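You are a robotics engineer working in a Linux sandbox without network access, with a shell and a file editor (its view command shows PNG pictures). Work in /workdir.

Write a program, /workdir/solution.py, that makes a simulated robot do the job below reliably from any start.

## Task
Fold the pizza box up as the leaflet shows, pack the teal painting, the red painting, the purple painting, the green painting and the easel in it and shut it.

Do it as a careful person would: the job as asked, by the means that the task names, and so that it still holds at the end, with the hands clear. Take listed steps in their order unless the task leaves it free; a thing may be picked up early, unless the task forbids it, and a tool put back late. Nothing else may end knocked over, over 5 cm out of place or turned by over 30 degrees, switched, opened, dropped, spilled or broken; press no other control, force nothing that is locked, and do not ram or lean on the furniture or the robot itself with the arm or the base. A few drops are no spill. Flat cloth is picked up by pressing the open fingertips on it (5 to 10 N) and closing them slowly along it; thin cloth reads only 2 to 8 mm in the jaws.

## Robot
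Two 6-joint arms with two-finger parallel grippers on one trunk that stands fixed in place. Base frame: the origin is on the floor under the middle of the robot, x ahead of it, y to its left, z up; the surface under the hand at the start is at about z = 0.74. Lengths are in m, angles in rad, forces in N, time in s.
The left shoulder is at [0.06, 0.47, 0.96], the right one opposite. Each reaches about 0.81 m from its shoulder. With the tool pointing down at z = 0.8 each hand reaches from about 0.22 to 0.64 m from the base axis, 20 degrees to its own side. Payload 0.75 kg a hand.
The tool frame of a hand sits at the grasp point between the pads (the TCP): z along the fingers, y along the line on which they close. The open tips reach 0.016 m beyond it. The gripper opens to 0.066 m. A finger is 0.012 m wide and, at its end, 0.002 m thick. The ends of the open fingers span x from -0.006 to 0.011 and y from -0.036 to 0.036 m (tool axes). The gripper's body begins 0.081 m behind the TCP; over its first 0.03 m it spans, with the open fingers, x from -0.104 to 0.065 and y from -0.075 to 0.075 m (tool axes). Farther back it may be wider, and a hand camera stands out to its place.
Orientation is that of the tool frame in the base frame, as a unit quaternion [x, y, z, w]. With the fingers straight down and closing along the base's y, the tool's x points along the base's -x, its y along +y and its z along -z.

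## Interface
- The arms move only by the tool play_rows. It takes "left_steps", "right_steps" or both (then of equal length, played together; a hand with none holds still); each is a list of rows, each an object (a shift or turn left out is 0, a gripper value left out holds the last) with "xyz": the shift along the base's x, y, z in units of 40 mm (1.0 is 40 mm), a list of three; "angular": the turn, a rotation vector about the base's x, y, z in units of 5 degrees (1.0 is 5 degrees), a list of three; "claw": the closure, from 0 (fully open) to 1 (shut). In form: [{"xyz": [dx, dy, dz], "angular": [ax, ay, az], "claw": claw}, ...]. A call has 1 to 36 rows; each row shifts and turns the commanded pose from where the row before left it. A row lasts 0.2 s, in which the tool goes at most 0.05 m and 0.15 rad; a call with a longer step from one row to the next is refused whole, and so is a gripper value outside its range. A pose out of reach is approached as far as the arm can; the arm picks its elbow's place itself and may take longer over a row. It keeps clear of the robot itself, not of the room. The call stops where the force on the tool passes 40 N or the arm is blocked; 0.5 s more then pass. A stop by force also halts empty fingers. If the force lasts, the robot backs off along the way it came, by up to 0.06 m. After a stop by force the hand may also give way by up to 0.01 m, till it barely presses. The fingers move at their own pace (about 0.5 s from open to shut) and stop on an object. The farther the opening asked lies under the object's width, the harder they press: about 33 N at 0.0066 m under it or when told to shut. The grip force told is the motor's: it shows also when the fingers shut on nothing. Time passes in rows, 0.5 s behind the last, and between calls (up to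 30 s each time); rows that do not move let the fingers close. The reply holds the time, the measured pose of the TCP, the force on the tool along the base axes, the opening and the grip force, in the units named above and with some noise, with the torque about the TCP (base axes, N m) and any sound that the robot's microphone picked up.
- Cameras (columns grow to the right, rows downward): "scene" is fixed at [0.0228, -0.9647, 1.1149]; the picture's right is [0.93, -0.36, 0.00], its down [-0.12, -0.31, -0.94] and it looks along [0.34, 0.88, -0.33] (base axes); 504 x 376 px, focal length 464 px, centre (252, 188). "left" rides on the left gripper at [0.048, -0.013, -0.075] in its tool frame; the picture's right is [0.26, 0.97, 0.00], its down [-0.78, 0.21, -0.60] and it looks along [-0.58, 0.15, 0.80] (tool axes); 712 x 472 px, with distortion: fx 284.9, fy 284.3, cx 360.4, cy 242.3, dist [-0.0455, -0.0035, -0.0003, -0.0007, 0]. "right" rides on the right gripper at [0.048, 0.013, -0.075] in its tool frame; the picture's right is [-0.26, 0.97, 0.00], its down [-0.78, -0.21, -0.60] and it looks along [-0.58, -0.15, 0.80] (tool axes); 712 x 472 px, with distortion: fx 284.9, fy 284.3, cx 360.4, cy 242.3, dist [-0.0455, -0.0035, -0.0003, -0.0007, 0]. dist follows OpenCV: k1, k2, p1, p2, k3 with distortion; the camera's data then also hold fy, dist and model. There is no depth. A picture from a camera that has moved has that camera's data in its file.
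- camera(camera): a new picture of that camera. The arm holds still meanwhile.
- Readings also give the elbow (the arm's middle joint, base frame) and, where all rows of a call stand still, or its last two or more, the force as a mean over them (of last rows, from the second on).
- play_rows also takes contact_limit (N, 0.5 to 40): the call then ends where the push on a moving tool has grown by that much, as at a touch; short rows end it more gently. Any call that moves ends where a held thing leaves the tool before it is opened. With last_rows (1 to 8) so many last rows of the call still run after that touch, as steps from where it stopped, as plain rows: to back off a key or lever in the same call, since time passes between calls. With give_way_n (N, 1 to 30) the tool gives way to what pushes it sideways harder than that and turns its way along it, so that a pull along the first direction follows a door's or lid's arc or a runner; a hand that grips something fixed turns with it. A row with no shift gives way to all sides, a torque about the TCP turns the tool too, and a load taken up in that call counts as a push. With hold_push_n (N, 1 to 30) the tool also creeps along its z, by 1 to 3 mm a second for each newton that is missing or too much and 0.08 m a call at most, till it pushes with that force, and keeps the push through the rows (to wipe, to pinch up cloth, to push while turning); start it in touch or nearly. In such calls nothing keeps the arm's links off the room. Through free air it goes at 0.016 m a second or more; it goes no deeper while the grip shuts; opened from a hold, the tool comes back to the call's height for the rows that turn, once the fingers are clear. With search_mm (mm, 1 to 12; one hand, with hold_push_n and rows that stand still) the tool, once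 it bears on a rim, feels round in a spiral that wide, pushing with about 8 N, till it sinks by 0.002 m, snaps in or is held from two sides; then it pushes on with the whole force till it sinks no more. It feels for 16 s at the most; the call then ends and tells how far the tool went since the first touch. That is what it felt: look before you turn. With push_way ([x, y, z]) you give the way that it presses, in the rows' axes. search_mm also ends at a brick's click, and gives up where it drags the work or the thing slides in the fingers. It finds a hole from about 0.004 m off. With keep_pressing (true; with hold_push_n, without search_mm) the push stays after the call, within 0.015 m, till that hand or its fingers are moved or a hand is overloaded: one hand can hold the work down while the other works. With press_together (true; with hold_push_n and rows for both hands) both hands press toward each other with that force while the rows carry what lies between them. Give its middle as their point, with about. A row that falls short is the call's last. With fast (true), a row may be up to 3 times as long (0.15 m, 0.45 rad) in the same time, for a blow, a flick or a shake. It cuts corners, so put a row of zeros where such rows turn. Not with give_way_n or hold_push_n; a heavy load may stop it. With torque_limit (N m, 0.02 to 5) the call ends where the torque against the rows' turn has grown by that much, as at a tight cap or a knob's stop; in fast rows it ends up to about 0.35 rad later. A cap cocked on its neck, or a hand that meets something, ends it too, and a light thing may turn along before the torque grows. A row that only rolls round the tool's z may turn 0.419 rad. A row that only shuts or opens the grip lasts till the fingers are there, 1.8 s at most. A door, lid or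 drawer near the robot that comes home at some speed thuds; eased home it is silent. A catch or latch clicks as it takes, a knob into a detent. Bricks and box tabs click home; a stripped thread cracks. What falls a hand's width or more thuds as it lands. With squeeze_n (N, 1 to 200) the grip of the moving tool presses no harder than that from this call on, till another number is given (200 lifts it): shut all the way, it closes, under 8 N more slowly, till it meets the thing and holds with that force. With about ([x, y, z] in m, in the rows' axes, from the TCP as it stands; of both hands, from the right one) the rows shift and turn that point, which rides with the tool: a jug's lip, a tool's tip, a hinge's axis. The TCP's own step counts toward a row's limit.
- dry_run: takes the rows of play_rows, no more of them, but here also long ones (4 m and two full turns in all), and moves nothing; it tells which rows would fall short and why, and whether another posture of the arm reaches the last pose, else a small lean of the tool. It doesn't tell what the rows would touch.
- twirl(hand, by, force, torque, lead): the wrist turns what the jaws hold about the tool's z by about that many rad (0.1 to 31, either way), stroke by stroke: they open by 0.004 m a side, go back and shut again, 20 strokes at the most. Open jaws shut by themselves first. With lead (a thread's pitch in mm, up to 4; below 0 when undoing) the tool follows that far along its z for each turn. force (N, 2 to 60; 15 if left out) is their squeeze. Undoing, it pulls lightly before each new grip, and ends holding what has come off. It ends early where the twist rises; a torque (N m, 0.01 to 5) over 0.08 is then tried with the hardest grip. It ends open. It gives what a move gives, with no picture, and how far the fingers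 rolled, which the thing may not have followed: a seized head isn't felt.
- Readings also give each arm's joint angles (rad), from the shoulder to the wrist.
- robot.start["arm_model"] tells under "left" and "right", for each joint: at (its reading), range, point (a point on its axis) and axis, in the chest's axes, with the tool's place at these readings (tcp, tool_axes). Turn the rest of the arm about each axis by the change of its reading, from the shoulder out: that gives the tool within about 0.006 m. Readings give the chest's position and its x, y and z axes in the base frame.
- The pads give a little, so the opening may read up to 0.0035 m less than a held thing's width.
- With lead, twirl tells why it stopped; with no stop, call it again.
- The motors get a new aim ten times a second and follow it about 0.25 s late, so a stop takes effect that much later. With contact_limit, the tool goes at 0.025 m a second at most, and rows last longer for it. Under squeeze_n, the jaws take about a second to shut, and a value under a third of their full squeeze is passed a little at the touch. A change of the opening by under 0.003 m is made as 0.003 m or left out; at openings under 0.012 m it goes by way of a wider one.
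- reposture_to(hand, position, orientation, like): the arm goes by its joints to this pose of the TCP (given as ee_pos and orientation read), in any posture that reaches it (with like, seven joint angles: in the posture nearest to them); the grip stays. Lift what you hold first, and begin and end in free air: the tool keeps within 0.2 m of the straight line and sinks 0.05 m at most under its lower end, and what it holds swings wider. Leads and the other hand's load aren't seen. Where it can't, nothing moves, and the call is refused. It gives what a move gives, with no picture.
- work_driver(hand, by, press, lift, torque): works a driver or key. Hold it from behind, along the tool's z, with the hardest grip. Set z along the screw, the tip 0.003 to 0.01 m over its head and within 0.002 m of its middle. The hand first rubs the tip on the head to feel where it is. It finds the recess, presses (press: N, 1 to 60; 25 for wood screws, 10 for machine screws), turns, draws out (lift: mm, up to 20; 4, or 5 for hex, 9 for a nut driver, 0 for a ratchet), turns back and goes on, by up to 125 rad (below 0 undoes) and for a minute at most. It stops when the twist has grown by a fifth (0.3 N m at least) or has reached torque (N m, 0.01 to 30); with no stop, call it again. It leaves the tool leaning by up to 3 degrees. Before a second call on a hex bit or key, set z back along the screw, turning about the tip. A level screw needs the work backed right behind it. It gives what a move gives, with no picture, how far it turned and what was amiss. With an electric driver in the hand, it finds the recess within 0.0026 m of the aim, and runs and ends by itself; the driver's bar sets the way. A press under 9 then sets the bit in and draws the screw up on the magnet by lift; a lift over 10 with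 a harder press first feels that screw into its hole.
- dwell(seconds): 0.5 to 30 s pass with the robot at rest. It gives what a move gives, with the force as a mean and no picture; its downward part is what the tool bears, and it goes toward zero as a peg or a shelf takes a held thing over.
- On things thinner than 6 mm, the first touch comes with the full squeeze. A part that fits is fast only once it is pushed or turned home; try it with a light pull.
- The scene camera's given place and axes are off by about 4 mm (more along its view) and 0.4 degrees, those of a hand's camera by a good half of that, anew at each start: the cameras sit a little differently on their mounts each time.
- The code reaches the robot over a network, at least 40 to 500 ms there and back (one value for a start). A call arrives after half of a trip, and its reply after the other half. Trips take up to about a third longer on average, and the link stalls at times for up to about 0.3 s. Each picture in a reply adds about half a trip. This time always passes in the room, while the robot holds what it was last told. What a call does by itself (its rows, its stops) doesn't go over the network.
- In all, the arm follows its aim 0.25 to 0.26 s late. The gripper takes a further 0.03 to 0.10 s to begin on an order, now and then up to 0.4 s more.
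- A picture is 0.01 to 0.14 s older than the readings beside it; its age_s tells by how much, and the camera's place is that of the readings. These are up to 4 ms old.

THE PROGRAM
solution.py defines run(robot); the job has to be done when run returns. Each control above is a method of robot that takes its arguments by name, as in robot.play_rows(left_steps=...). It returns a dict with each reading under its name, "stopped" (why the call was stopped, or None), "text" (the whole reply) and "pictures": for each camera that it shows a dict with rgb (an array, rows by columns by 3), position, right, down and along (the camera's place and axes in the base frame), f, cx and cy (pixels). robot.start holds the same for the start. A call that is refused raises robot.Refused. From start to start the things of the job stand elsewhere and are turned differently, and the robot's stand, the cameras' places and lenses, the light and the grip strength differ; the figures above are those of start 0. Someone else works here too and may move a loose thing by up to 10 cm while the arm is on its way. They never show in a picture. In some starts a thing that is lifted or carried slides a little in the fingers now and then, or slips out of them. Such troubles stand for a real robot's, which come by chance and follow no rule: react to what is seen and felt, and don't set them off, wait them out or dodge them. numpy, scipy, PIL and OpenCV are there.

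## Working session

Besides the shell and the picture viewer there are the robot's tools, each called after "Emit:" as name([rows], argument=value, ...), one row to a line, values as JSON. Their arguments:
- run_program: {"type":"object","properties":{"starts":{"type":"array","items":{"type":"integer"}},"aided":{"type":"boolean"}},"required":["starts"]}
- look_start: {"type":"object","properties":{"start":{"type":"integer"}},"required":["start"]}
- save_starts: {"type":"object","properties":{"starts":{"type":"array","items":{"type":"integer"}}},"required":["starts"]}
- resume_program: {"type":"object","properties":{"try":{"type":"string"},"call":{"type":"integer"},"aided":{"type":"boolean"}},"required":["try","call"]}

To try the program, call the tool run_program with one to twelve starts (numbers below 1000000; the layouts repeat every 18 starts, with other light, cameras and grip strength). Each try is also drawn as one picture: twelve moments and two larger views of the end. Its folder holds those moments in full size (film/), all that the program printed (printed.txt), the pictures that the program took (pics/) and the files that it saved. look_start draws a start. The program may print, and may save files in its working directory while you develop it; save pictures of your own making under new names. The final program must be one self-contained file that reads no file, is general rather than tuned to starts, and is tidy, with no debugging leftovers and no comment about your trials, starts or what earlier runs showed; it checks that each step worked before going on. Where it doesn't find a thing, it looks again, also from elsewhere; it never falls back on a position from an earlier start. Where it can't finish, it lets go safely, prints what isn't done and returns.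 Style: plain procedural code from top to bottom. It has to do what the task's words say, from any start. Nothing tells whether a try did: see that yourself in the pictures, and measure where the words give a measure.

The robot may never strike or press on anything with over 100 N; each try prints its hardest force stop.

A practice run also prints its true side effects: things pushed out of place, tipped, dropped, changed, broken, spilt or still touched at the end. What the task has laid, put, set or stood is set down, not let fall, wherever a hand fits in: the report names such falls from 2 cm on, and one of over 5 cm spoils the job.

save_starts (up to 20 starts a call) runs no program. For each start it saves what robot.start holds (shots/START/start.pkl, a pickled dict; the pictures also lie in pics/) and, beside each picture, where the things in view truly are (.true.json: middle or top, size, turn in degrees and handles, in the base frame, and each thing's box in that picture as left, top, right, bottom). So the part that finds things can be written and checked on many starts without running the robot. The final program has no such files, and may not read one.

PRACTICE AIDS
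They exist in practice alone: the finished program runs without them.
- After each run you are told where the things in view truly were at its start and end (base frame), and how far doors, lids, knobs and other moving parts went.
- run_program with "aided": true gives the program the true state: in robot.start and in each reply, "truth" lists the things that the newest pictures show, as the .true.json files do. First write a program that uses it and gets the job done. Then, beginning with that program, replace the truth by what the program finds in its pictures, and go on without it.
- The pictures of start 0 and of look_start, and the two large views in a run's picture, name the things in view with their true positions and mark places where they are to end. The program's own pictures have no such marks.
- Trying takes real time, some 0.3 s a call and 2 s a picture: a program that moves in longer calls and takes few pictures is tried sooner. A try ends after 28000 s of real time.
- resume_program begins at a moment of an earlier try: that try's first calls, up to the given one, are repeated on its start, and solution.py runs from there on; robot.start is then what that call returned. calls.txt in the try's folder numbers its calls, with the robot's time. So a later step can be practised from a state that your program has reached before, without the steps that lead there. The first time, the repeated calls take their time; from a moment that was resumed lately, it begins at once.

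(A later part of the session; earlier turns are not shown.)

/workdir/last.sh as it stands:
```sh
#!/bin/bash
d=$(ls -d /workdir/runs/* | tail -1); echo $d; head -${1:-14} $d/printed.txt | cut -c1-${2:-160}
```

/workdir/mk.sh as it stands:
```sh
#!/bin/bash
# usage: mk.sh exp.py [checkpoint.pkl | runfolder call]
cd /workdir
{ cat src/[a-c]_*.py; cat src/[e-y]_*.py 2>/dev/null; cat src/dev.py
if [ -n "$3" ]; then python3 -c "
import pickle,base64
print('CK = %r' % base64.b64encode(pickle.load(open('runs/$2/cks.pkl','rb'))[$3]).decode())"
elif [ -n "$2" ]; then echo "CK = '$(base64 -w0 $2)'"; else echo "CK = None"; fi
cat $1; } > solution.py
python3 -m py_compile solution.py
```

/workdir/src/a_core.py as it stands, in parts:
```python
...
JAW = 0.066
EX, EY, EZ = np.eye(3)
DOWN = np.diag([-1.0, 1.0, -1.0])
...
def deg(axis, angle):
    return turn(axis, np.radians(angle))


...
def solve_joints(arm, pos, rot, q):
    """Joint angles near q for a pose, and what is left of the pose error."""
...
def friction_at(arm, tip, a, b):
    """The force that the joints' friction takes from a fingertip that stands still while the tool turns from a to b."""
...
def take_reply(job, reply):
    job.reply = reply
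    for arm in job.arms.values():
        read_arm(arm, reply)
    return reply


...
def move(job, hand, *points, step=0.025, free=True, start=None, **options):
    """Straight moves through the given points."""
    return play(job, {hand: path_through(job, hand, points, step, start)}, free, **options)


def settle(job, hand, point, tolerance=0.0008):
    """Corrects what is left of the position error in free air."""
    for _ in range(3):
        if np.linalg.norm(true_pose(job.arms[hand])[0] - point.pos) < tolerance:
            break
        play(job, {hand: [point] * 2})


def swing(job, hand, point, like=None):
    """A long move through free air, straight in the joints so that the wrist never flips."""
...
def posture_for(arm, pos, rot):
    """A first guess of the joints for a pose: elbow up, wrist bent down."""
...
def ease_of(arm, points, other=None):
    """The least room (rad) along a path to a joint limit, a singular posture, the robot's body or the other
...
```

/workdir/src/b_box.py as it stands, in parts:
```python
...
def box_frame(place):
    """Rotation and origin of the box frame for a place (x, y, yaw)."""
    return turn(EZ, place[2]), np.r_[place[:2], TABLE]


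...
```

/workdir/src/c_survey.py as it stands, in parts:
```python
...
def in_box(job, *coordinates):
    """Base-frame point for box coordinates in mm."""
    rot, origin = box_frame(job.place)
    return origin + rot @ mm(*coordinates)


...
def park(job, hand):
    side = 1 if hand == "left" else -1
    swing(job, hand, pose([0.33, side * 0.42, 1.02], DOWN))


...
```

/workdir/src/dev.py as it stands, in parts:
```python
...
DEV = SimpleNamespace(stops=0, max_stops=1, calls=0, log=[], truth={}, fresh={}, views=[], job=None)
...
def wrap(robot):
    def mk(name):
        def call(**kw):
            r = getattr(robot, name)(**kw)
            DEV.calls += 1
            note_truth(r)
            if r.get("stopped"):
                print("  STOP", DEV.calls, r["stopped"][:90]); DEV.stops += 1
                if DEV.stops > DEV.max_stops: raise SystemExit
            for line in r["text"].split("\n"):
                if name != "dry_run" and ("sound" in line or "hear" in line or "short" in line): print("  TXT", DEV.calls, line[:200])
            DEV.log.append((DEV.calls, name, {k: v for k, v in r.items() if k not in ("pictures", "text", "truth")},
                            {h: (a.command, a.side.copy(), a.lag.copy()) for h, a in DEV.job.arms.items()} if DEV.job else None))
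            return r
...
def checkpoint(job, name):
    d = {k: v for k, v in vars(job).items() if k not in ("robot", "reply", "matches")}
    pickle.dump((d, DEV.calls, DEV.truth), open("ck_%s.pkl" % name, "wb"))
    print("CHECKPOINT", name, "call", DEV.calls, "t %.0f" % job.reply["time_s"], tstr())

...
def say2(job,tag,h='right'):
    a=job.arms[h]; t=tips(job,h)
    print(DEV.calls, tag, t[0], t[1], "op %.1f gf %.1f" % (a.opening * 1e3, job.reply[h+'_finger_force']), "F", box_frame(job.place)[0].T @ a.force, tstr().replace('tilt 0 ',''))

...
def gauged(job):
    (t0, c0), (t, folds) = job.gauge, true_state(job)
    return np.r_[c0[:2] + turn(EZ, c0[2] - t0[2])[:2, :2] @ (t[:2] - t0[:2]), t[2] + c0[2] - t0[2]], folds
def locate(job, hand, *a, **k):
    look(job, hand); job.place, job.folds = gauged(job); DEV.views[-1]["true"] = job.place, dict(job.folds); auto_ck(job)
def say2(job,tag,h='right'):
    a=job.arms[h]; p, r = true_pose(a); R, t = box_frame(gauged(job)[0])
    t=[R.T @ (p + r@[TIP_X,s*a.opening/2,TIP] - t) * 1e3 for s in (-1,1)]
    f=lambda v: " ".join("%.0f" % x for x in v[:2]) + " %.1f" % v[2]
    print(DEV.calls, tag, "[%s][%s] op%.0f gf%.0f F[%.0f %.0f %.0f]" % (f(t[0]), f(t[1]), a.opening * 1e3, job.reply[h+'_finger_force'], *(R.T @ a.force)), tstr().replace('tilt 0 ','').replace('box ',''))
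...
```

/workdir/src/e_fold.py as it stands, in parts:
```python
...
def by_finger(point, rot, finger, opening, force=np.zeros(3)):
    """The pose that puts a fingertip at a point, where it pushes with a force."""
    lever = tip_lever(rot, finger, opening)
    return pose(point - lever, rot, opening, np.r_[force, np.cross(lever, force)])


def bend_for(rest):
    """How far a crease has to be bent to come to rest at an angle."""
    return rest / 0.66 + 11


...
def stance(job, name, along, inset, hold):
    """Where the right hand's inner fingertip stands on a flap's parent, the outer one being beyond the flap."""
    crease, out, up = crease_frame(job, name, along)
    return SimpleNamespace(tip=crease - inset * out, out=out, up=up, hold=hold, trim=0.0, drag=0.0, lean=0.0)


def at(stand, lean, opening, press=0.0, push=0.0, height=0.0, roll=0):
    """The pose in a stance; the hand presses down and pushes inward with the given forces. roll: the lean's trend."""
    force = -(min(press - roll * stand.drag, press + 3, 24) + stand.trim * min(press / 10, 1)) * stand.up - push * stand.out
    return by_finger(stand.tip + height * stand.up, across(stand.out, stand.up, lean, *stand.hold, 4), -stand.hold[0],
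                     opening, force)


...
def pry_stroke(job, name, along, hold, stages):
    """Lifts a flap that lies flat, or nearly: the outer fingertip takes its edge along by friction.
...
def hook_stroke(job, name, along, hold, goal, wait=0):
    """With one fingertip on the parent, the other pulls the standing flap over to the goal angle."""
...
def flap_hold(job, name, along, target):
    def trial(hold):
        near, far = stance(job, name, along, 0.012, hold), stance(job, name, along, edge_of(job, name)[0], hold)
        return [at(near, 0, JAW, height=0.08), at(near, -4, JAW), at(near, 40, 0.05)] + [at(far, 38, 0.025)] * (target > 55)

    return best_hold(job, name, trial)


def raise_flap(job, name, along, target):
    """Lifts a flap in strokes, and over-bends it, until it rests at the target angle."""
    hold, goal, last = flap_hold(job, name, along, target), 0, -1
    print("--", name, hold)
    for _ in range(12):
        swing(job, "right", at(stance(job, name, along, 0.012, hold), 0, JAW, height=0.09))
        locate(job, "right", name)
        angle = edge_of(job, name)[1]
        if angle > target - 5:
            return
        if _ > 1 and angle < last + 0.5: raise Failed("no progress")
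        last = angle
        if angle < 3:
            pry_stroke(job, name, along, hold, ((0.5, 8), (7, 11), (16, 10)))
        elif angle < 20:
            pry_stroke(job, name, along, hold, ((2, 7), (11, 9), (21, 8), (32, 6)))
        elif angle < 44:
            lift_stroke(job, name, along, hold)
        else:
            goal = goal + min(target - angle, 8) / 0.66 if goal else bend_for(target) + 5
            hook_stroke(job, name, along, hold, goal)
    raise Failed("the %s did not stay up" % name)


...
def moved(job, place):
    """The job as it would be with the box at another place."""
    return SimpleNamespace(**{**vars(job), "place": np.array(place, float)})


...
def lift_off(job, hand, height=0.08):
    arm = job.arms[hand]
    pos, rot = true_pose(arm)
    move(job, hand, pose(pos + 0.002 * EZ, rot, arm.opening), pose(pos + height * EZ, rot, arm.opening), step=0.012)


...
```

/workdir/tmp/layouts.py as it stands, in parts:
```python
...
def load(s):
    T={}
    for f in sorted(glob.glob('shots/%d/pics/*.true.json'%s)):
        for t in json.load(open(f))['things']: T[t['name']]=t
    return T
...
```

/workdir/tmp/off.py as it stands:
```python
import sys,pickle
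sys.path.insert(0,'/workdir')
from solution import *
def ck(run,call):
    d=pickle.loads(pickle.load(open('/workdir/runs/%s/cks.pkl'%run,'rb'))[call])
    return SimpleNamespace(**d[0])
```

Emit:
resume_program(try="054_start16", call=392, aided=true)

```text
start 16: the program ran to its end; ended at 1267 s after 17 calls; force stops 0; side effects: none; picture: runs/055_start16/film.png
truly, at the start (base frame, m): pizza box middle [0.383, -0.211, 0.741], turned -171.0 degrees; teal painting middle [0.462, 0.14, 0.757], turned -74.0 degrees; pizza box inside top [0.384, -0.213, 0.743], turned -171.0 degrees; red painting middle [0.487, 0.054, 0.757], turned -73.0 degrees; purple painting middle [0.553, 0.167, 0.757], turned -75.0 degrees; green painting middle [0.579, 0.081, 0.757], turned -72.0 degrees; easel middle [0.657, 0.151, 0.758], turned -74.0 degrees; pizza box front wall middle [0.366, -0.097, 0.741], turned to -0.0 degrees (shut 90.0, open 0.0); pizza box wall top middle [0.362, -0.07, 0.741], turned to -0.0 degrees (shut 90.0, open 0.0); pizza box left side middle [0.503, -0.193, 0.741], turned to 0.0 degrees (shut 90.0, open 0.0); pizza box right side middle [0.264, -0.23, 0.741], turned to 0.0 degrees (shut 90.0, open 0.0); pizza box inner wall middle [0.358, -0.043, 0.741], turned to 0.0 degrees (shut 90.0, open 0.0); pizza box back wall middle [0.401, -0.326, 0.741], turned to -0.0 degrees (shut 90.0, open 0.0); pizza box left front ear middle [0.485, -0.077, 0.741], turned to -0.0 degrees (shut 90.0, open 0.0); pizza box right front ear middle [0.246, -0.114, 0.741], turned to -0.0 degrees (shut 90.0, open 0.0); pizza box left back ear middle [0.52, -0.307, 0.741], turned to 0.0 degrees (shut 90.0, open 0.0)
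truly, at the end (base frame, m): pizza box middle [0.406, -0.244, 0.742], turned 177.0 degrees; teal painting middle [0.462, 0.14, 0.757], turned -74.0 degrees; pizza box inside top [0.405, -0.245, 0.743], turned 177.0 degrees; red painting middle [0.487, 0.054, 0.757], turned -73.0 degrees; purple painting middle [0.553, 0.167, 0.757], turned -75.0 degrees; green painting middle [0.579, 0.081, 0.757], turned -72.0 degrees; easel middle [0.657, 0.151, 0.758], turned -74.0 degrees; pizza box wall top middle [0.411, -0.155, 0.79], turned to 76.8 degrees (shut 90.0, open 0.0); pizza box inner wall middle [0.411, -0.159, 0.767], turned to 102.1 degrees (shut 90.0, open 0.0); pizza box front wall middle [0.411, -0.152, 0.766], turned to 89.6 degrees (shut 90.0, open 0.0); pizza box right side middle [0.309, -0.238, 0.766], turned to 88.6 degrees (shut 90.0, open 0.0); pizza box left side middle [0.502, -0.25, 0.766], turned to 88.6 degrees (shut 90.0, open 0.0); pizza box left back ear middle [0.47, -0.34, 0.766], turned to 82.4 degrees (shut 90.0, open 0.0); pizza box right back ear middle [0.33, -0.331, 0.766], turned to 82.8 degrees (shut 90.0, open 0.0); pizza box back wall middle [0.399, -0.359, 0.741], turned to -0.0 degrees (shut 90.0, open 0.0); box leaflet middle [0.709, -0.308, 0.873], turned -92.0 degrees
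truly, parts that move: pizza box front wall turns from 90 (shut) to 0 (open) degrees: -0 at the start, -0 to 92.7 on the way, 89.6 at the end; pizza box wall top turns from 90 (shut) to 0 (open) degrees: -0 at the start, -0 to 94.2 on the way, 76.8 at the end; pizza box left side turns from 90 (shut) to 0 (open) degrees: 0 at the start, 0 to 89.8 on the way, 88.6 at the end; pizza box right side turns from 90 (shut) to 0 (open) degrees: 0 at the start, 0 to 89.9 on the way, 88.6 at the end; pizza box inner wall turns from 90 (shut) to 0 (open) degrees: 0 at the start, 0 to 109.8 on the way, 102.1 at the end; pizza box back wall turns from 90 (shut) to 0 (open) degrees: -0 at the start, -0 to -0 on the way, -0 at the end; pizza box left front ear turns from 90 (shut) to 0 (open) degrees: -0 at the start, -0 to 107.5 on the way, 89.6 at the end; pizza box right front ear turns from 90 (shut) to 0 (open) degrees: -0 at the start, -0 to 107 on the way, 89.6 at the end
0.13620734991434108
397 above [-48 82 59.5][-48 82 59.5] op0 gf26 F[-4 7 2] 406 -243 y-3 t0 | s89,89 fe90,90 be82,83 F90,74,106
398 f4 [-49 83 57.1][-49 83 57.1] op0 gf26 F[0 -2 6] 406 -243 y-3 t0 | s89,89 fe90,90 be82,83 F90,74,106
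399 f8 [-49 83 56.7][-49 83 56.7] op0 gf26 F[-3 7 8] 406 -243 y-3 t0 | s89,89 fe90,90 be82,83 F90,74,106
400 f12 [-49 83 56.6][-49 83 56.6] op0 gf26 F[1 -4 13] 406 -243 y-3 t0 | s89,89 fe90,90 be82,83 F90,74,106
401 f16 [-49 83 56.5][-49 83 56.5] op0 gf26 F[4 -8 20] 406 -243 y-3 t0 | s89,89 fe90,90 be82,83 F90,75,106
402 f20 [-49 84 56.4][-49 84 56.4] op0 gf26 F[-4 5 24] 406 -243 y-3 t0 | s89,89 fe90,90 be82,83 F90,75,105
403 f24 [-49 84 56.4][-49 84 56.4] op0 gf26 F[-1 4 27] 406 -243 y-3 t0 | s89,89 fe90,90 be82,83 F90,76,104
404 left off [32 83 16.6][32 93 18.3] op10 gf32 F[-2 -2 13] 406 -243 y-3 t0 | s89,89 fe90,90 be82,83 F90,77,104
405 open [30 80 13.7][30 94 16.0] op14 gf0 F[1 1 -6] 406 -244 y-3 t0 | s89,89 fe90,90 be82,83 F90,77,102
406 open [30 77 13.6][30 98 16.8] op20 gf0 F[7 5 -4] 406 -244 y-3 t0 | s89,89 fe90,90 be82,83 F90,77,102
407 open [31 72 13.3][30 102 18.2] op30 gf0 F[8 6 -4] 406 -244 y-3 t0 | s89,89 fe90,90 be82,83 F90,77,102
408 open [32 65 12.2][30 110 19.5] op45 gf0 F[4 3 -6] 406 -244 y-3 t0 | s89,89 fe90,90 be82,83 F90,77,102
409 off [33 66 90.7][32 110 98.0] op45 gf0 F[1 1 -6] 406 -244 y-3 t0 | s89,89 fe90,90 be82,83 F90,77,102
CHECKPOINT hem call 409 t 1267 406 -244 y-3 t0 | s89,89 fe90,90 be82,83 F90,77,102
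```

```bash
cd /workdir; ./last.sh 30 200
```

```text
/workdir/runs/055_start16
0.13620734991434108
397 above [-48 82 59.5][-48 82 59.5] op0 gf26 F[-4 7 2] 406 -243 y-3 t0 | s89,89 fe90,90 be82,83 F90,74,106
398 f4 [-49 83 57.1][-49 83 57.1] op0 gf26 F[0 -2 6] 406 -243 y-3 t0 | s89,89 fe90,90 be82,83 F90,74,106
399 f8 [-49 83 56.7][-49 83 56.7] op0 gf26 F[-3 7 8] 406 -243 y-3 t0 | s89,89 fe90,90 be82,83 F90,74,106
400 f12 [-49 83 56.6][-49 83 56.6] op0 gf26 F[1 -4 13] 406 -243 y-3 t0 | s89,89 fe90,90 be82,83 F90,74,106
401 f16 [-49 83 56.5][-49 83 56.5] op0 gf26 F[4 -8 20] 406 -243 y-3 t0 | s89,89 fe90,90 be82,83 F90,75,106
402 f20 [-49 84 56.4][-49 84 56.4] op0 gf26 F[-4 5 24] 406 -243 y-3 t0 | s89,89 fe90,90 be82,83 F90,75,105
403 f24 [-49 84 56.4][-49 84 56.4] op0 gf26 F[-1 4 27] 406 -243 y-3 t0 | s89,89 fe90,90 be82,83 F90,76,104
404 left off [32 83 16.6][32 93 18.3] op10 gf32 F[-2 -2 13] 406 -243 y-3 t0 | s89,89 fe90,90 be82,83 F90,77,104
405 open [30 80 13.7][30 94 16.0] op14 gf0 F[1 1 -6] 406 -244 y-3 t0 | s89,89 fe90,90 be82,83 F90,77,102
406 open [30 77 13.6][30 98 16.8] op20 gf0 F[7 5 -4] 406 -244 y-3 t0 | s89,89 fe90,90 be82,83 F90,77,102
407 open [31 72 13.3][30 102 18.2] op30 gf0 F[8 6 -4] 406 -244 y-3 t0 | s89,89 fe90,90 be82,83 F90,77,102
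408 open [32 65 12.2][30 110 19.5] op45 gf0 F[4 3 -6] 406 -244 y-3 t0 | s89,89 fe90,90 be82,83 F90,77,102
409 off [33 66 90.7][32 110 98.0] op45 gf0 F[1 1 -6] 406 -244 y-3 t0 | s89,89 fe90,90 be82,83 F90,77,102
CHECKPOINT hem call 409 t 1267 406 -244 y-3 t0 | s89,89 fe90,90 be82,83 F90,77,102
```

```bash
cd /workdir; python3 -c "
import pickle
for run in ('054','055'):
  L=pickle.load(open('runs/%s_start16/log.pkl'%run,'rb'))
  base=set(L[0][2])
  print(sorted(base))
  for c,n,r,_ in L:
    x=set(r)-base
    if x: print(c,{k:r[k] for k in x})
"; grep -rh "TXT" runs/*/printed.txt | cut -c1-150 | sort | uniq -c | sort -rn | head
```

```text
['chest axes', 'chest position', 'left_ee_pos', 'left_elbow', 'left_finger_force', 'left_ft_force', 'left_joint angles', 'left_opening', 'left_orientation', 'left_torque', "right joints allow a turn about the tool's z of", 'right_ee_pos', 'right_elbow', 'right_finger_force', 'right_ft_force', 'right_joint angles', 'right_opening', 'right_orientation', 'right_torque', 'stopped', 'stops so far', 'time_s']
370 {"left joints allow a turn about the tool's z of": [2.618, -3.665]}
371 {"left joints allow a turn about the tool's z of": [2.269, -4.189]}
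372 {"left joints allow a turn about the tool's z of": [2.269, -4.014]}
373 {"left joints allow a turn about the tool's z of": [2.269, -4.014]}
374 {"left joints allow a turn about the tool's z of": [2.269, -4.014]}
375 {"left joints allow a turn about the tool's z of": [2.793, -3.316]}
376 {"left joints allow a turn about the tool's z of": [2.967, -3.142]}
377 {"left joints allow a turn about the tool's z of": [2.967, -3.142]}
378 {"left joints allow a turn about the tool's z of": [2.967, -2.967]}
379 {"left joints allow a turn about the tool's z of": [2.967, -2.967]}
380 {"left joints allow a turn about the tool's z of": [2.967, -2.967]}
381 {"left joints allow a turn about the tool's z of": [2.967, -2.967]}
382 {"left joints allow a turn about the tool's z of": [2.967, -2.967]}
387 {"left joints allow a turn about the tool's z of": [2.967, -2.967]}
392 {'left_mean force': [4.76, -11.74, -3.2], 'right_mean force': [-4.82, -4.02, 12.87]}
['chest axes', 'chest position', "left joints allow a turn about the tool's z of", 'left_ee_pos', 'left_elbow', 'left_finger_force', 'left_ft_force', 'left_joint angles', 'left_opening', 'left_orientation', 'left_torque', 'right_ee_pos', 'right_elbow', 'right_finger_force', 'right_ft_force', 'right_joint angles', 'right_opening', 'right_orientation', 'right_torque', 'stopped', 'stops so far', 'time_s']
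405 {"right joints allow a turn about the tool's z of": [2.443, -3.491]}
406 {"right joints allow a turn about the tool's z of": [2.443, -3.491], 'left_mean force': [7.38, -14.39, -3.9], 'right_mean force': [6.01, 4.42, -5.69]}
407 {"right joints allow a turn about the tool's z of": [2.443, -3.491], 'left_mean force': [7.1, -13.99, -3.32], 'right_mean force': [7.68, 5.26, -5.34]}
408 {"right joints allow a turn about the tool's z of": [2.443, -3.491], 'left_mean force': [6.84, -13.09, -3.35], 'right_mean force': [8.1, 5.34, -4.57]}
409 {"right joints allow a turn about the tool's z of": [2.443, -3.491]}
      1   TXT 59 right hand out of reach, approached as far as the arm can: row 1 (row 1: the arm can't take that pose from this posture; short by 0.009 m and
      1   TXT 58 right hand out of reach, approached as far as the arm can: row 1 (row 1: the arm can't take that pose from this posture; short by 0.005 m and
      1   TXT 53 right hand out of reach, approached as far as the arm can: row 1 (row 1: the arm would meet the robot's body; short by 0.02 m and 0.052 rad)
      1   TXT 43 right hand out of reach, approached as far as the arm can: row 5 (row 5: the arm would meet the robot's body; short by 0.006 m and 0.017 rad)
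      1   TXT 43 right hand out of reach, approached as far as the arm can: row 1 (row 1: the arm would meet the robot's body; short by 0.021 m and 0.07 rad)
```

```bash
cd /workdir; python3 - <<'EOF'
s=open('src/dev.py').read()
s=s.replace('''("sound" in line or "hear" in line or "short" in line)''','''any(w in line.lower() for w in ("sound","hear","short","click","micro","thud","crack","snap"))''')
open('src/dev.py','w').write(s)
EOF
cat > dev/x26.py <<'EOF'
def experiment(job):
    DEV.max_stops=1
    job.place, job.folds = gauged(job)
    L, Rr = job.arms['left'], job.arms['right']
    park(job,'left')
    tip=in_box(job,0,85.5,52)
    R=box_frame(job.place)[0]
    rot=R@DOWN
    rot=deg(R[:,1],-15)@R@deg(EZ,90)@DOWN
    def point(h,f=0): return by_finger(tip+h*EZ,rot,0,0.0,-f*EZ)
    print(ease_of(Rr,[point(0.03),point(0)]))
    swing(job,'right',point(0.04)); move(job,'right',point(0.006),step=0.012); settle(job,'right',point(0.006)); say2(job,'above')
    for f in (4,10,16,22,28,32):
        move(job,'right',point(0,f),step=0.004,free=False); say2(job,'f%d'%f)
    take_reply(job,job.robot.dwell(seconds=4)); say2(job,'dw'); print(job.reply['text'])
    lift_off(job,'right',0.04); say2(job,'off')
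EOF
./mk.sh dev/x26.py 055_start16 409
```

```text
(no output)
```

Emit:
resume_program(try="055_start16", call=409, aided=true)

```text
start 16: the program ran to its end; ended at 1293 s after 12 calls; force stops 0; side effects: none; picture: runs/056_start16/film.png
truly, at the start (base frame, m): pizza box middle [0.383, -0.211, 0.741], turned -171.0 degrees; teal painting middle [0.462, 0.14, 0.757], turned -74.0 degrees; pizza box inside top [0.384, -0.213, 0.743], turned -171.0 degrees; red painting middle [0.487, 0.054, 0.757], turned -73.0 degrees; purple painting middle [0.553, 0.167, 0.757], turned -75.0 degrees; green painting middle [0.579, 0.081, 0.757], turned -72.0 degrees; easel middle [0.657, 0.151, 0.758], turned -74.0 degrees; pizza box front wall middle [0.366, -0.097, 0.741], turned to -0.0 degrees (shut 90.0, open 0.0); pizza box wall top middle [0.362, -0.07, 0.741], turned to -0.0 degrees (shut 90.0, open 0.0); pizza box left side middle [0.503, -0.193, 0.741], turned to 0.0 degrees (shut 90.0, open 0.0); pizza box right side middle [0.264, -0.23, 0.741], turned to 0.0 degrees (shut 90.0, open 0.0); pizza box inner wall middle [0.358, -0.043, 0.741], turned to 0.0 degrees (shut 90.0, open 0.0); pizza box back wall middle [0.401, -0.326, 0.741], turned to -0.0 degrees (shut 90.0, open 0.0); pizza box left front ear middle [0.485, -0.077, 0.741], turned to -0.0 degrees (shut 90.0, open 0.0); pizza box right front ear middle [0.246, -0.114, 0.741], turned to -0.0 degrees (shut 90.0, open 0.0); pizza box left back ear middle [0.52, -0.307, 0.741], turned to 0.0 degrees (shut 90.0, open 0.0)
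truly, at the end (base frame, m): pizza box middle [0.405, -0.245, 0.741], turned 177.0 degrees; teal painting middle [0.462, 0.14, 0.757], turned -74.0 degrees; pizza box inside top [0.405, -0.246, 0.743], turned 177.0 degrees; red painting middle [0.487, 0.054, 0.757], turned -73.0 degrees; green painting middle [0.579, 0.081, 0.757], turned -72.0 degrees; pizza box wall top middle [0.41, -0.156, 0.79], turned to 89.3 degrees (shut 90.0, open 0.0); pizza box inner wall middle [0.41, -0.16, 0.766], turned to 89.9 degrees (shut 90.0, open 0.0); pizza box front wall middle [0.411, -0.153, 0.766], turned to 89.4 degrees (shut 90.0, open 0.0); pizza box right front ear middle [0.343, -0.152, 0.766], turned to 89.6 degrees (shut 90.0, open 0.0); pizza box right side middle [0.309, -0.239, 0.766], turned to 89.2 degrees (shut 90.0, open 0.0); pizza box left side middle [0.502, -0.25, 0.766], turned to 89.2 degrees (shut 90.0, open 0.0); pizza box right back ear middle [0.33, -0.332, 0.766], turned to 82.8 degrees (shut 90.0, open 0.0); pizza box left back ear middle [0.47, -0.34, 0.766], turned to 82.4 degrees (shut 90.0, open 0.0); pizza box back wall middle [0.399, -0.36, 0.742], turned to 0.0 degrees (shut 90.0, open 0.0); pizza box lid middle [0.392, -0.47, 0.742], turned to -0.0 degrees (shut 90.0, open 0.0); box leaflet middle [0.709, -0.308, 0.873], turned -92.0 degrees
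truly, parts that move: pizza box front wall turns from 90 (shut) to 0 (open) degrees: -0 at the start, -0 to 90.6 on the way, 89.4 at the end; pizza box wall top turns from 90 (shut) to 0 (open) degrees: -0 at the start, -0 to 89.3 on the way, 89.3 at the end; pizza box left side turns from 90 (shut) to 0 (open) degrees: 0 at the start, 0 to 89.2 on the way, 89.2 at the end; pizza box right side turns from 90 (shut) to 0 (open) degrees: 0 at the start, 0 to 89.2 on the way, 89.2 at the end; pizza box inner wall turns from 90 (shut) to 0 (open) degrees: 0 at the start, 0 to 106.3 on the way, 89.9 at the end; pizza box back wall turns from 90 (shut) to 0 (open) degrees: -0 at the start, -0 to -0 on the way, 0 at the end; pizza box left front ear turns from 90 (shut) to 0 (open) degrees: -0 at the start, -0 to -0 on the way, -0 at the end; pizza box right front ear turns from 90 (shut) to 0 (open) degrees: -0 at the start, -0 to 90.7 on the way, 89.6 at the end
0.5
413 above [-0 86 58.3][-0 86 58.3] op0 gf22 F[-5 -7 2] 406 -244 y-3 t0 | s89,89 fe90,90 be82,83 F90,77,102
414 f4 [-2 85 52.1][-2 85 52.1] op0 gf23 F[-1 -1 7] 406 -244 y-3 t0 | s89,89 fe90,90 be82,83 F90,78,102
  TXT 415 heard: click, click
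415 f10 [-2 85 51.8][-2 85 51.8] op0 gf23 F[0 1 10] 406 -244 y-3 t0 | s89,89 fe90,90 be82,83 F90,80,99
416 f16 [-2 85 51.4][-2 85 51.4] op0 gf23 F[-1 -3 16] 406 -244 y-3 t0 | s89,89 fe90,91 be82,83 F90,81,98
417 f22 [-2 84 50.5][-2 84 50.5] op0 gf23 F[2 4 25] 406 -244 y-3 t0 | s89,89 fe90,91 be82,83 F90,86,93
418 f28 [-2 84 50.0][-2 84 50.0] op0 gf22 F[-1 -2 28] 406 -244 y-3 t0 | s89,89 fe90,91 be82,83 F91,89,90
419 f32 [-2 84 49.9][-2 84 49.9] op0 gf22 F[1 1 36] 406 -244 y-3 t0 | s89,89 fe90,91 be82,83 F91,89,90
420 dw [-1 84 50.1][-1 84 50.1] op0 gf23 F[1 1 39] 405 -244 y-3 t0 | s89,89 fe90,91 be82,83 F90,89,90
time_s: 1290.6
left_ee_pos: [0.3263, 0.4243, 1.0184]
left_orientation: [-0.006, 1.0, 0.001, -0.012]
left_ft_force: [3.3, 0.1, -0.6]
left_mean force: [3.54, -0.97, 0.06]
left_torque: [0.01, -0.05, -0.02]
left_opening: 0.0
left_finger_force: 25.6
left_joint angles: [0.169, -0.265, 0.0, 1.993, 0.002, 1.44, 0.18]
left_elbow: [0.0391, 0.4739, 1.2651]
right_ee_pos: [0.4016, -0.1497, 0.8069]
right_orientation: [-0.66, 0.74, -0.083, 0.103]
right_ft_force: [1.3, 1.1, 38.6]
right_mean force: [1.21, 0.74, 37.23]
right_torque: [-0.06, -0.15, 0.03]
right_opening: 0.0
right_finger_force: 23.1
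right_joint angles: [0.831, 0.513, 0.0, 1.754, -0.288, 0.705, -0.422]
right_elbow: [0.1941, -0.323, 1.192]
chest position: [-0.0005, 0.0001, 0.9601]
chest axes: [[1.0, 0.0, 0.0005], [0.0, 1.0, -0.0002], [-0.0005, 0.0002, 1.0]]
stops so far: 2, the hardest at 51 N
421 off [-0 84 88.0][-0 84 88.0] op0 gf23 F[1 1 -6] 405 -245 y-3 t0 | s89,89 fe90,90 be82,83 F89,89,90
```

```bash
cd /workdir; ./last.sh 14 200
```

```text
/workdir/runs/056_start16
0.5
413 above [-0 86 58.3][-0 86 58.3] op0 gf22 F[-5 -7 2] 406 -244 y-3 t0 | s89,89 fe90,90 be82,83 F90,77,102
414 f4 [-2 85 52.1][-2 85 52.1] op0 gf23 F[-1 -1 7] 406 -244 y-3 t0 | s89,89 fe90,90 be82,83 F90,78,102
  TXT 415 heard: click, click
415 f10 [-2 85 51.8][-2 85 51.8] op0 gf23 F[0 1 10] 406 -244 y-3 t0 | s89,89 fe90,90 be82,83 F90,80,99
416 f16 [-2 85 51.4][-2 85 51.4] op0 gf23 F[-1 -3 16] 406 -244 y-3 t0 | s89,89 fe90,91 be82,83 F90,81,98
417 f22 [-2 84 50.5][-2 84 50.5] op0 gf23 F[2 4 25] 406 -244 y-3 t0 | s89,89 fe90,91 be82,83 F90,86,93
418 f28 [-2 84 50.0][-2 84 50.0] op0 gf22 F[-1 -2 28] 406 -244 y-3 t0 | s89,89 fe90,91 be82,83 F91,89,90
419 f32 [-2 84 49.9][-2 84 49.9] op0 gf22 F[1 1 36] 406 -244 y-3 t0 | s89,89 fe90,91 be82,83 F91,89,90
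420 dw [-1 84 50.1][-1 84 50.1] op0 gf23 F[1 1 39] 405 -244 y-3 t0 | s89,89 fe90,91 be82,83 F90,89,90
time_s: 1290.6
left_ee_pos: [0.3263, 0.4243, 1.0184]
left_orientation: [-0.006, 1.0, 0.001, -0.012]
left_ft_force: [3.3, 0.1, -0.6]
```

```bash
cd /workdir; python3 - <<'EOF'
s=open('src/e_fold.py').read()
s=s.replace('''            goal = goal + min(target - angle, 8) / 0.66 if goal else bend_for(target) + 5
            hook_stroke(job, name, along, hold, goal)''','''            goal = goal + min(target - angle, 6) / 0.66 if goal else bend_for(target) + 10
            hook_stroke(job, name, along, hold, goal, 4)''')
open('src/e_fold.py','w').write(s)
EOF
cat > dev/x27.py <<'EOF'
def experiment(job):
    DEV.max_stops=3
    job.place, job.folds = gauged(job)
    for name,along in (('far wing',-240),('near wing',-240),('flap',0)):
        raise_flap(job,name,along,80)
        checkpoint(job,name.replace(' ','_'))
EOF
./mk.sh dev/x27.py 056_start16 421
```

```text
(no output)
```

Emit:
resume_program(try="056_start16", call=421, aided=true)

```text
start 16: the program ran to its end; ended at 1365 s after 30 calls; force stops 0; side effects: none; picture: runs/057_start16/film.png
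truly, at the start (base frame, m): pizza box middle [0.383, -0.211, 0.741], turned -171.0 degrees; teal painting middle [0.462, 0.14, 0.757], turned -74.0 degrees; pizza box inside top [0.384, -0.213, 0.743], turned -171.0 degrees; red painting middle [0.487, 0.054, 0.757], turned -73.0 degrees; purple painting middle [0.553, 0.167, 0.757], turned -75.0 degrees; green painting middle [0.579, 0.081, 0.757], turned -72.0 degrees; easel middle [0.657, 0.151, 0.758], turned -74.0 degrees; pizza box front wall middle [0.366, -0.097, 0.741], turned to -0.0 degrees (shut 90.0, open 0.0); pizza box wall top middle [0.362, -0.07, 0.741], turned to -0.0 degrees (shut 90.0, open 0.0); pizza box left side middle [0.503, -0.193, 0.741], turned to 0.0 degrees (shut 90.0, open 0.0); pizza box right side middle [0.264, -0.23, 0.741], turned to 0.0 degrees (shut 90.0, open 0.0); pizza box inner wall middle [0.358, -0.043, 0.741], turned to 0.0 degrees (shut 90.0, open 0.0); pizza box back wall middle [0.401, -0.326, 0.741], turned to -0.0 degrees (shut 90.0, open 0.0); pizza box left front ear middle [0.485, -0.077, 0.741], turned to -0.0 degrees (shut 90.0, open 0.0); pizza box right front ear middle [0.246, -0.114, 0.741], turned to -0.0 degrees (shut 90.0, open 0.0); pizza box left back ear middle [0.52, -0.307, 0.741], turned to 0.0 degrees (shut 90.0, open 0.0)
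truly, at the end (base frame, m): pizza box middle [0.398, -0.243, 0.742], turned 176.0 degrees; teal painting middle [0.462, 0.14, 0.757], turned -74.0 degrees; pizza box inside top [0.398, -0.245, 0.743], turned 176.0 degrees; red painting middle [0.487, 0.054, 0.757], turned -73.0 degrees; pizza box left lid wing middle [0.493, -0.479, 0.742], turned to 0.1 degrees (shut 90.0, open 0.0); pizza box lid middle [0.383, -0.469, 0.741], turned to 0.0 degrees (shut 90.0, open 0.0); pizza box left back ear middle [0.462, -0.339, 0.766], turned to 82.4 degrees (shut 90.0, open 0.0); pizza box lid flap middle [0.375, -0.575, 0.742], turned to 0.1 degrees (shut 90.0, open 0.0); pizza box back wall middle [0.39, -0.358, 0.742], turned to -0.1 degrees (shut 90.0, open 0.0); pizza box left side middle [0.495, -0.25, 0.766], turned to 89.2 degrees (shut 90.0, open 0.0); pizza box right back ear middle [0.322, -0.33, 0.766], turned to 82.8 degrees (shut 90.0, open 0.0); pizza box right lid wing middle [0.272, -0.464, 0.742], turned to 0.0 degrees (shut 90.0, open 0.0); box leaflet middle [0.709, -0.308, 0.873], turned -92.0 degrees; pizza box right side middle [0.301, -0.236, 0.766], turned to 89.2 degrees (shut 90.0, open 0.0); pizza box left front ear middle [0.471, -0.159, 0.766], turned to 89.6 degrees (shut 90.0, open 0.0); pizza box wall top middle [0.404, -0.155, 0.79], turned to 89.3 degrees (shut 90.0, open 0.0)
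truly, parts that move: pizza box front wall turns from 90 (shut) to 0 (open) degrees: -0 at the start, -0 to 90.6 on the way, 89.4 at the end; pizza box wall top turns from 90 (shut) to 0 (open) degrees: -0 at the start, -0 to 89.3 on the way, 89.3 at the end; pizza box left side turns from 90 (shut) to 0 (open) degrees: 0 at the start, 0 to 89.2 on the way, 89.2 at the end; pizza box right side turns from 90 (shut) to 0 (open) degrees: 0 at the start, 0 to 89.2 on the way, 89.2 at the end; pizza box inner wall turns from 90 (shut) to 0 (open) degrees: 0 at the start, 0 to 102.1 on the way, 89.9 at the end; pizza box back wall turns from 90 (shut) to 0 (open) degrees: -0 at the start, -0.1 to -0 on the way, -0.1 at the end; pizza box left front ear turns from 90 (shut) to 0 (open) degrees: -0 at the start, -0 to 89.6 on the way, 89.6 at the end; pizza box right front ear turns from 90 (shut) to 0 (open) degrees: -0 at the start, -0 to 90.7 on the way, 89.6 at the end
-- far wing (-1, 20)
428 down [135 -240 1.1][70 -245 4.4] op66 gf0 F[-4 -0 7] 405 -245 y-3 t0 | s89,89 fe90,90 be82,83 F89,89,90
431 roll 0 [132 -240 3.1][73 -244 2.9] op60 gf7 F[12 1 20] 402 -244 y-3 t0 | s89,89 fe90,90 be82,83 F89,89,90 w4,0,0
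432 roll 7 [131 -240 10.3][73 -244 3.1] op59 gf10 F[13 2 23] 402 -244 y-3 t0 | s89,89 fe90,90 be82,83 F89,89,90 w14,0,0
433 roll 16 [115 -241 14.5][72 -244 3.4] op44 gf0 F[4 2 24] 402 -244 y-3 t0 | s89,89 fe90,90 be82,83 F89,89,90
435 up [137 -230 50.0][72 -235 47.5] op66 gf0 F[2 0 -6] 401 -244 y-3 t0 | s89,89 fe90,90 be82,83 F89,89,90
442 down [137 -240 1.0][71 -244 4.3] op66 gf0 F[3 1 5] 401 -244 y-3 t0 | s89,89 fe90,90 be82,83 F89,89,90
445 roll 0 [132 -241 3.2][75 -244 2.9] op58 gf6 F[11 1 21] 398 -243 y-4 t0 | s89,89 fe90,90 be82,83 F89,89,90 w4,0,0
446 roll 7 [131 -240 9.6][74 -244 3.2] op57 gf10 F[13 1 19] 398 -243 y-4 t0 | s89,89 fe90,90 be82,83 F89,89,90 w12,0,0
447 roll 16 [116 -241 13.7][74 -244 3.2] op44 gf0 F[1 2 28] 398 -243 y-4 t0 | s89,89 fe90,90 be82,83 F89,89,90
449 up [140 -231 51.3][74 -236 48.8] op66 gf0 F[2 -0 -6] 398 -243 y-4 t0 | s89,89 fe90,90 be82,83 F89,89,90
FAILED no progress
```

```bash
cd /workdir; ./last.sh 40 200 | sed 's/s89,89 fe90,90 be82,83 F89,89,90//'
```

```text
/workdir/runs/057_start16
-- far wing (-1, 20)
428 down [135 -240 1.1][70 -245 4.4] op66 gf0 F[-4 -0 7] 405 -245 y-3 t0 | 
431 roll 0 [132 -240 3.1][73 -244 2.9] op60 gf7 F[12 1 20] 402 -244 y-3 t0 |  w4,0,0
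432 roll 7 [131 -240 10.3][73 -244 3.1] op59 gf10 F[13 2 23] 402 -244 y-3 t0 |  w14,0,0
433 roll 16 [115 -241 14.5][72 -244 3.4] op44 gf0 F[4 2 24] 402 -244 y-3 t0 | 
435 up [137 -230 50.0][72 -235 47.5] op66 gf0 F[2 0 -6] 401 -244 y-3 t0 | 
442 down [137 -240 1.0][71 -244 4.3] op66 gf0 F[3 1 5] 401 -244 y-3 t0 | 
445 roll 0 [132 -241 3.2][75 -244 2.9] op58 gf6 F[11 1 21] 398 -243 y-4 t0 |  w4,0,0
446 roll 7 [131 -240 9.6][74 -244 3.2] op57 gf10 F[13 1 19] 398 -243 y-4 t0 |  w12,0,0
447 roll 16 [116 -241 13.7][74 -244 3.2] op44 gf0 F[1 2 28] 398 -243 y-4 t0 | 
449 up [140 -231 51.3][74 -236 48.8] op66 gf0 F[2 -0 -6] 398 -243 y-4 t0 | 
FAILED no progress
```

```bash
cd /workdir; cat > dev/x27.py <<'EOF'
def experiment(job):
    DEV.max_stops=3
    job.place, job.folds = gauged(job)
    for name,along in (('far wing',-240),('near wing',-240),('flap',0)):
        hold=flap_hold(job,name,along,80); print(name,hold)
        swing(job, "right", at(stance(job, name, along, 0.012, hold), 0, JAW, height=0.09)); locate(job,'right')
        pry_stroke(job,name,along,hold,((0.5,10),(7,14),(16,14),(25,12),(34,9)))
EOF
./mk.sh dev/x27.py 056_start16 421
```

```text
(no output)
```

Emit:
resume_program(try="056_start16", call=421, aided=true)

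```text
start 16: the program ran to its end; ended at 1388 s after 40 calls; force stops 2, the hardest at 48 N; side effects: none; picture: runs/058_start16/film.png
truly, at the start (base frame, m): pizza box middle [0.383, -0.211, 0.741], turned -171.0 degrees; teal painting middle [0.462, 0.14, 0.757], turned -74.0 degrees; pizza box inside top [0.384, -0.213, 0.743], turned -171.0 degrees; red painting middle [0.487, 0.054, 0.757], turned -73.0 degrees; purple painting middle [0.553, 0.167, 0.757], turned -75.0 degrees; green painting middle [0.579, 0.081, 0.757], turned -72.0 degrees; easel middle [0.657, 0.151, 0.758], turned -74.0 degrees; pizza box front wall middle [0.366, -0.097, 0.741], turned to -0.0 degrees (shut 90.0, open 0.0); pizza box wall top middle [0.362, -0.07, 0.741], turned to -0.0 degrees (shut 90.0, open 0.0); pizza box left side middle [0.503, -0.193, 0.741], turned to 0.0 degrees (shut 90.0, open 0.0); pizza box right side middle [0.264, -0.23, 0.741], turned to 0.0 degrees (shut 90.0, open 0.0); pizza box inner wall middle [0.358, -0.043, 0.741], turned to 0.0 degrees (shut 90.0, open 0.0); pizza box back wall middle [0.401, -0.326, 0.741], turned to -0.0 degrees (shut 90.0, open 0.0); pizza box left front ear middle [0.485, -0.077, 0.741], turned to -0.0 degrees (shut 90.0, open 0.0); pizza box right front ear middle [0.246, -0.114, 0.741], turned to -0.0 degrees (shut 90.0, open 0.0); pizza box left back ear middle [0.52, -0.307, 0.741], turned to 0.0 degrees (shut 90.0, open 0.0)
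truly, at the end (base frame, m): pizza box middle [0.404, -0.237, 0.742], turned 176.0 degrees; teal painting middle [0.462, 0.14, 0.757], turned -74.0 degrees; pizza box inside top [0.404, -0.239, 0.743], turned 176.0 degrees; red painting middle [0.487, 0.054, 0.757], turned -73.0 degrees; purple painting middle [0.553, 0.167, 0.757], turned -75.0 degrees; green painting middle [0.579, 0.081, 0.757], turned -72.0 degrees; easel middle [0.657, 0.151, 0.758], turned -74.0 degrees; pizza box lid flap middle [0.381, -0.568, 0.748], turned to 19.8 degrees (shut 90.0, open 0.0); pizza box lid middle [0.388, -0.463, 0.741], turned to 0.0 degrees (shut 90.0, open 0.0); pizza box left lid wing middle [0.498, -0.474, 0.742], turned to 0.2 degrees (shut 90.0, open 0.0); pizza box right lid wing middle [0.277, -0.459, 0.742], turned to 0.2 degrees (shut 90.0, open 0.0); pizza box back wall middle [0.396, -0.353, 0.742], turned to -0.0 degrees (shut 90.0, open 0.0); pizza box left back ear middle [0.467, -0.334, 0.766], turned to 82.4 degrees (shut 90.0, open 0.0); pizza box right back ear middle [0.328, -0.324, 0.766], turned to 82.8 degrees (shut 90.0, open 0.0); pizza box left side middle [0.5, -0.244, 0.766], turned to 89.2 degrees (shut 90.0, open 0.0); pizza box right side middle [0.307, -0.231, 0.766], turned to 89.2 degrees (shut 90.0, open 0.0)
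truly, parts that move: pizza box front wall turns from 90 (shut) to 0 (open) degrees: -0 at the start, -0 to 89.4 on the way, 89.4 at the end; pizza box wall top turns from 90 (shut) to 0 (open) degrees: -0 at the start, -0 to 89.3 on the way, 89.3 at the end; pizza box left side turns from 90 (shut) to 0 (open) degrees: 0 at the start, 0 to 89.2 on the way, 89.2 at the end; pizza box right side turns from 90 (shut) to 0 (open) degrees: 0 at the start, 0 to 89.2 on the way, 89.2 at the end; pizza box inner wall turns from 90 (shut) to 0 (open) degrees: 0 at the start, 0 to 89.9 on the way, 89.9 at the end; pizza box back wall turns from 90 (shut) to 0 (open) degrees: -0 at the start, -0.1 to -0 on the way, -0 at the end; pizza box left front ear turns from 90 (shut) to 0 (open) degrees: -0 at the start, -0 to -0 on the way, -0 at the end; pizza box right front ear turns from 90 (shut) to 0 (open) degrees: -0 at the start, -0 to -0 on the way, -0 at the end
far wing (-1, 20)
427 down [137 -240 0.9][72 -244 3.9] op65 gf0 F[4 2 10] 405 -245 y-3 t0 | s89,89 fe90,90 be82,83 F89,89,90
430 roll 0 [132 -240 3.3][73 -243 2.9] op59 gf9 F[14 1 17] 403 -244 y-3 t0 | s89,89 fe90,90 be82,83 F89,89,90 w4,0,0
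431 roll 7 [131 -239 9.8][73 -243 3.2] op59 gf12 F[16 2 20] 403 -244 y-3 t0 | s89,89 fe90,90 be82,83 F89,89,90 w13,0,0
432 roll 16 [116 -240 14.1][73 -244 3.2] op45 gf0 F[4 1 29] 403 -244 y-3 t0 | s89,89 fe90,90 be82,83 F89,89,90
434 up [136 -230 50.8][70 -235 48.8] op66 gf0 F[1 -1 -6] 403 -244 y-4 t0 | s89,89 fe90,90 be82,83 F89,89,90
near wing (1, 30)
439 down [-71 -243 5.7][-137 -239 2.7] op66 gf0 F[4 4 13] 403 -244 y-4 t0 | s89,89 fe90,90 be82,83 F89,89,90
  STOP 441 stopped in row 4 (right hand): the force on the tool passed its limit at 43 N (the reading
  STOP 442 stopped in row 3 (right hand): the force on the tool passed its limit at 48 N (the reading
442 roll 0 [-75 -242 5.2][-133 -239 2.9] op58 gf7 F[-2 2 7] 402 -244 y-4 t0 | s89,89 fe90,90 be82,83 F89,89,90
444 up [-73 -232 47.5][-139 -227 46.6] op66 gf0 F[0 -1 -8] 403 -244 y-4 t0 | s89,89 fe90,90 be82,83 F89,89,90
flap (-1, 0)
451 down [1 -359 -0.3][0 -293 2.9] op66 gf0 F[-1 0 3] 403 -244 y-4 t0 | s89,89 fe90,90 be82,83 F89,89,90
454 roll 0 [-1 -353 2.2][-1 -295 1.7] op58 gf10 F[7 -3 22] 403 -240 y-4 t0 | s89,89 fe90,90 be82,83 F89,89,90 w0,0,5
455 roll 7 [-1 -352 8.3][-1 -295 1.4] op57 gf13 F[6 -4 32] 403 -240 y-4 t0 | s89,89 fe90,90 be82,83 F89,89,90 w0,0,15
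456 roll 16 [-1 -349 16.8][-1 -295 1.8] op56 gf13 F[1 -3 24] 403 -240 y-4 t0 | s89,89 fe90,90 be82,83 F89,89,90 w0,0,27
457 roll 25 [-1 -345 23.6][-1 -295 1.6] op54 gf11 F[-4 -3 31] 403 -240 y-4 t0 | s89,89 fe90,90 be82,83 F89,89,90 w0,0,40
458 roll 34 [-1 -339 29.7][-1 -295 1.9] op52 gf7 F[-8 -6 34] 403 -240 y-4 t0 | s89,89 fe90,90 be82,83 F89,89,90 w0,0,52
461 up [1 -364 61.5][0 -299 48.5] op66 gf0 F[0 -1 -6] 404 -237 y-4 t0 | s89,89 fe90,90 be82,83 F89,89,90 w0,0,20
```

```bash
cd /workdir/tmp; cat > t3.py <<'EOF'
from off import *
job=ck('056_start16',421); job.place=np.array([0.40,-0.245,0.0]); A=job.arms['right']
for c,n,r,_ in pickle.load(open('/workdir/runs/058_start16/log.pkl','rb')):
    if 438<=c<=442: print(c,r['right_ft_force'],r['stopped'])
def pry(job,name,along,hold):
    s=stance(job,name,along,0.022,hold); return [at(s,0,JAW,height=0.08),at(s,-3,JAW),at(s,34,0.05)]
def hook(job,name,along,hold):
    s=stance(job,name,along,0.039,hold); return [at(s,0,JAW,height=0.08),at(s,0,JAW),at(s,42,0.02)]
for place in ([0.40,-0.245,0],[0.40,-0.245,10],[0.40,-0.16,0],[0.44,-0.2,-15],[0.44,-0.2,0]):
  j=moved(job,[place[0],place[1],np.radians(place[2])]); print(place)
  for name,along in (('far wing',-215),('near wing',-215)):
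    for f in (pry,hook):
        print(' ',name,f.__name__,' '.join('%d:%.2f'%(p,max(ease_of(A,f(j,name,along,(s,p))) for s in (1,-1))) for p in (0,10,-10,20,-20)),end=' | ')
        pts=f(j,name,along,(1,0)); q=posture_for(A,pts[0].pos,pts[0].rot)
        for p in pts[1:]:
            q=solve_joints(A,p.pos,p.rot,q)[0]; print(np.round(np.degrees(q)).astype(int),end='')
        s=stance(j,name,along,0.022,(1,0)); print(friction_at(A,s.tip,at(s,5,JAW),at(s,20,JAW)))
EOF
python3 t3.py
```

```text
438 [-1.7, 0.3, 2.3] None
439 [4.0, 3.4, 12.7] None
440 [-9.5, 1.1, 15.6] None
441 [0.0, 2.4, 6.7] stopped in row 4 (right hand): the force on the tool passed its limit at 43 N (the readings are from after the stop); the commanded pose is now the measured one
442 [-1.8, 1.8, 7.4] stopped in row 3 (right hand): the force on the tool passed its limit at 48 N (the readings are from after the stop); the commanded pose is now the measured one
[0.4, -0.245, 0]
  far wing pry 0:-0.08 10:0.10 -10:-1.53 20:0.32 -20:-1.33 | [ 1 39 94  0 51 91][  1  25 129   4  -8  87][-1.5 -0.1  5.5]
  far wing hook 0:-0.10 10:0.10 -10:-1.25 20:0.32 -20:-1.18 | [  1  34 102   0  44  91][  1  27 140   2 -29  89][-1.5 -0.1  5.5]
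  near wing pry 0:0.14 10:0.23 -10:0.23 20:0.39 -20:0.38 | [  4  13 148  -1  16 -86][  2  31 116   1  67 -89][ 2.3 -0.4 -7.6]
  near wing hook 0:0.25 10:0.33 -10:0.32 20:0.46 -20:0.46 | [  3  15 142   0  23 -87][  2  41 102   1  79 -89][ 2.3 -0.4 -7.6]
[0.4, -0.245, 10]
  far wing pry 0:-0.04 10:0.17 -10:-1.23 20:0.39 -20:-1.16 | [ 3 44 82  0 56 84][  1  29 120 121   6 -38][-1.4 -0.6  5.3]
  far wing hook 0:-0.06 10:0.16 -10:-1.50 20:0.38 -20:-1.01 | [ 3 40 91  0 49 83][ -1  29 132 -19 -23  99][-1.4 -0.6  5.3]
  near wing pry 0:0.22 10:0.33 -10:0.33 20:0.49 -20:0.48 | [  -1   17  140    1   21 -102][  3  35 107  -4  72 -94][ 2.3  0.9 -7. ]
  near wing hook 0:0.33 10:0.41 -10:0.42 20:0.42 -20:0.42 | [   0   19  134    0   27 -100][  4  45  92  -4  85 -94][ 2.3  0.9 -7. ]
[0.4, -0.16, 0]
  far wing pry 0:0.02 10:0.23 -10:-1.33 20:0.45 -20:-1.22 | [ 11  40  91   1  52 101][  16   27  126 -122   11  175][-1.6  0.3  5.4]
  far wing hook 0:-0.01 10:0.22 -10:-1.12 20:0.44 -20:-1.09 | [ 12  36  99   0  45 102][  19   28  137 -151   28  175][-1.6  0.3  5.4]
  near wing pry 0:0.18 10:0.34 -10:0.33 20:0.50 -20:0.36 | [ 24  15 143  -4  19 -63][ 15  32 113   9  68 -81][ 2.4 -0.1 -7.2]
  near wing hook 0:0.29 10:0.42 -10:0.41 20:0.42 -20:0.43 | [ 21  17 138   0  25 -69][ 13  42  99   9  80 -82][ 2.4 -0.1 -7.2]
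[0.44, -0.2, -15]
  far wing pry 0:0.08 10:0.30 -10:-0.12 20:0.50 -20:-1.03 | [  4  36  99   1  48 108][  13   25  131 -113   16  175][-1.6  0.6  5.6]
  far wing hook 0:0.08 10:0.29 -10:-0.08 20:0.50 -20:-1.17 | [  5  32 106   0  42 110][  18   27  140 -136   32  175][-1.6  0.6  5.6]
  near wing pry 0:0.17 10:0.36 -10:0.35 20:0.50 -20:0.23 | [ 24  14 146  -6  18 -45][  9  30 119  15  64 -76][ 2.3 -0.1 -7.4]
  near wing hook 0:0.26 10:0.43 -10:0.42 20:0.46 -20:0.36 | [ 20  15 141   0  23 -55][  6  39 106  15  75 -78][ 2.3 -0.1 -7.4]
[0.44, -0.2, 0]
  far wing pry 0:-0.05 10:0.17 -10:-1.19 20:0.39 -20:-1.13 | [ 6 45 81  0 57 96][   8   30  119 -118    5  175][-1.5  0.2  5.2]
  far wing hook 0:-0.05 10:0.16 -10:-1.47 20:0.38 -20:-1.03 | [ 6 40 89  0 50 96][ 10  30 131  17 -23  81][-1.5  0.2  5.2]
  near wing pry 0:0.23 10:0.34 -10:0.34 20:0.50 -20:0.50 | [ 13  17 138  -2  22 -76][  8  36 105   5  73 -85][ 2.4 -0.5 -6.9]
  near wing hook 0:0.34 10:0.40 -10:0.40 20:0.40 -20:0.41 | [ 11  20 132   0  28 -79][  7  46  90   5  86 -85][ 2.4 -0.5 -6.9]
```

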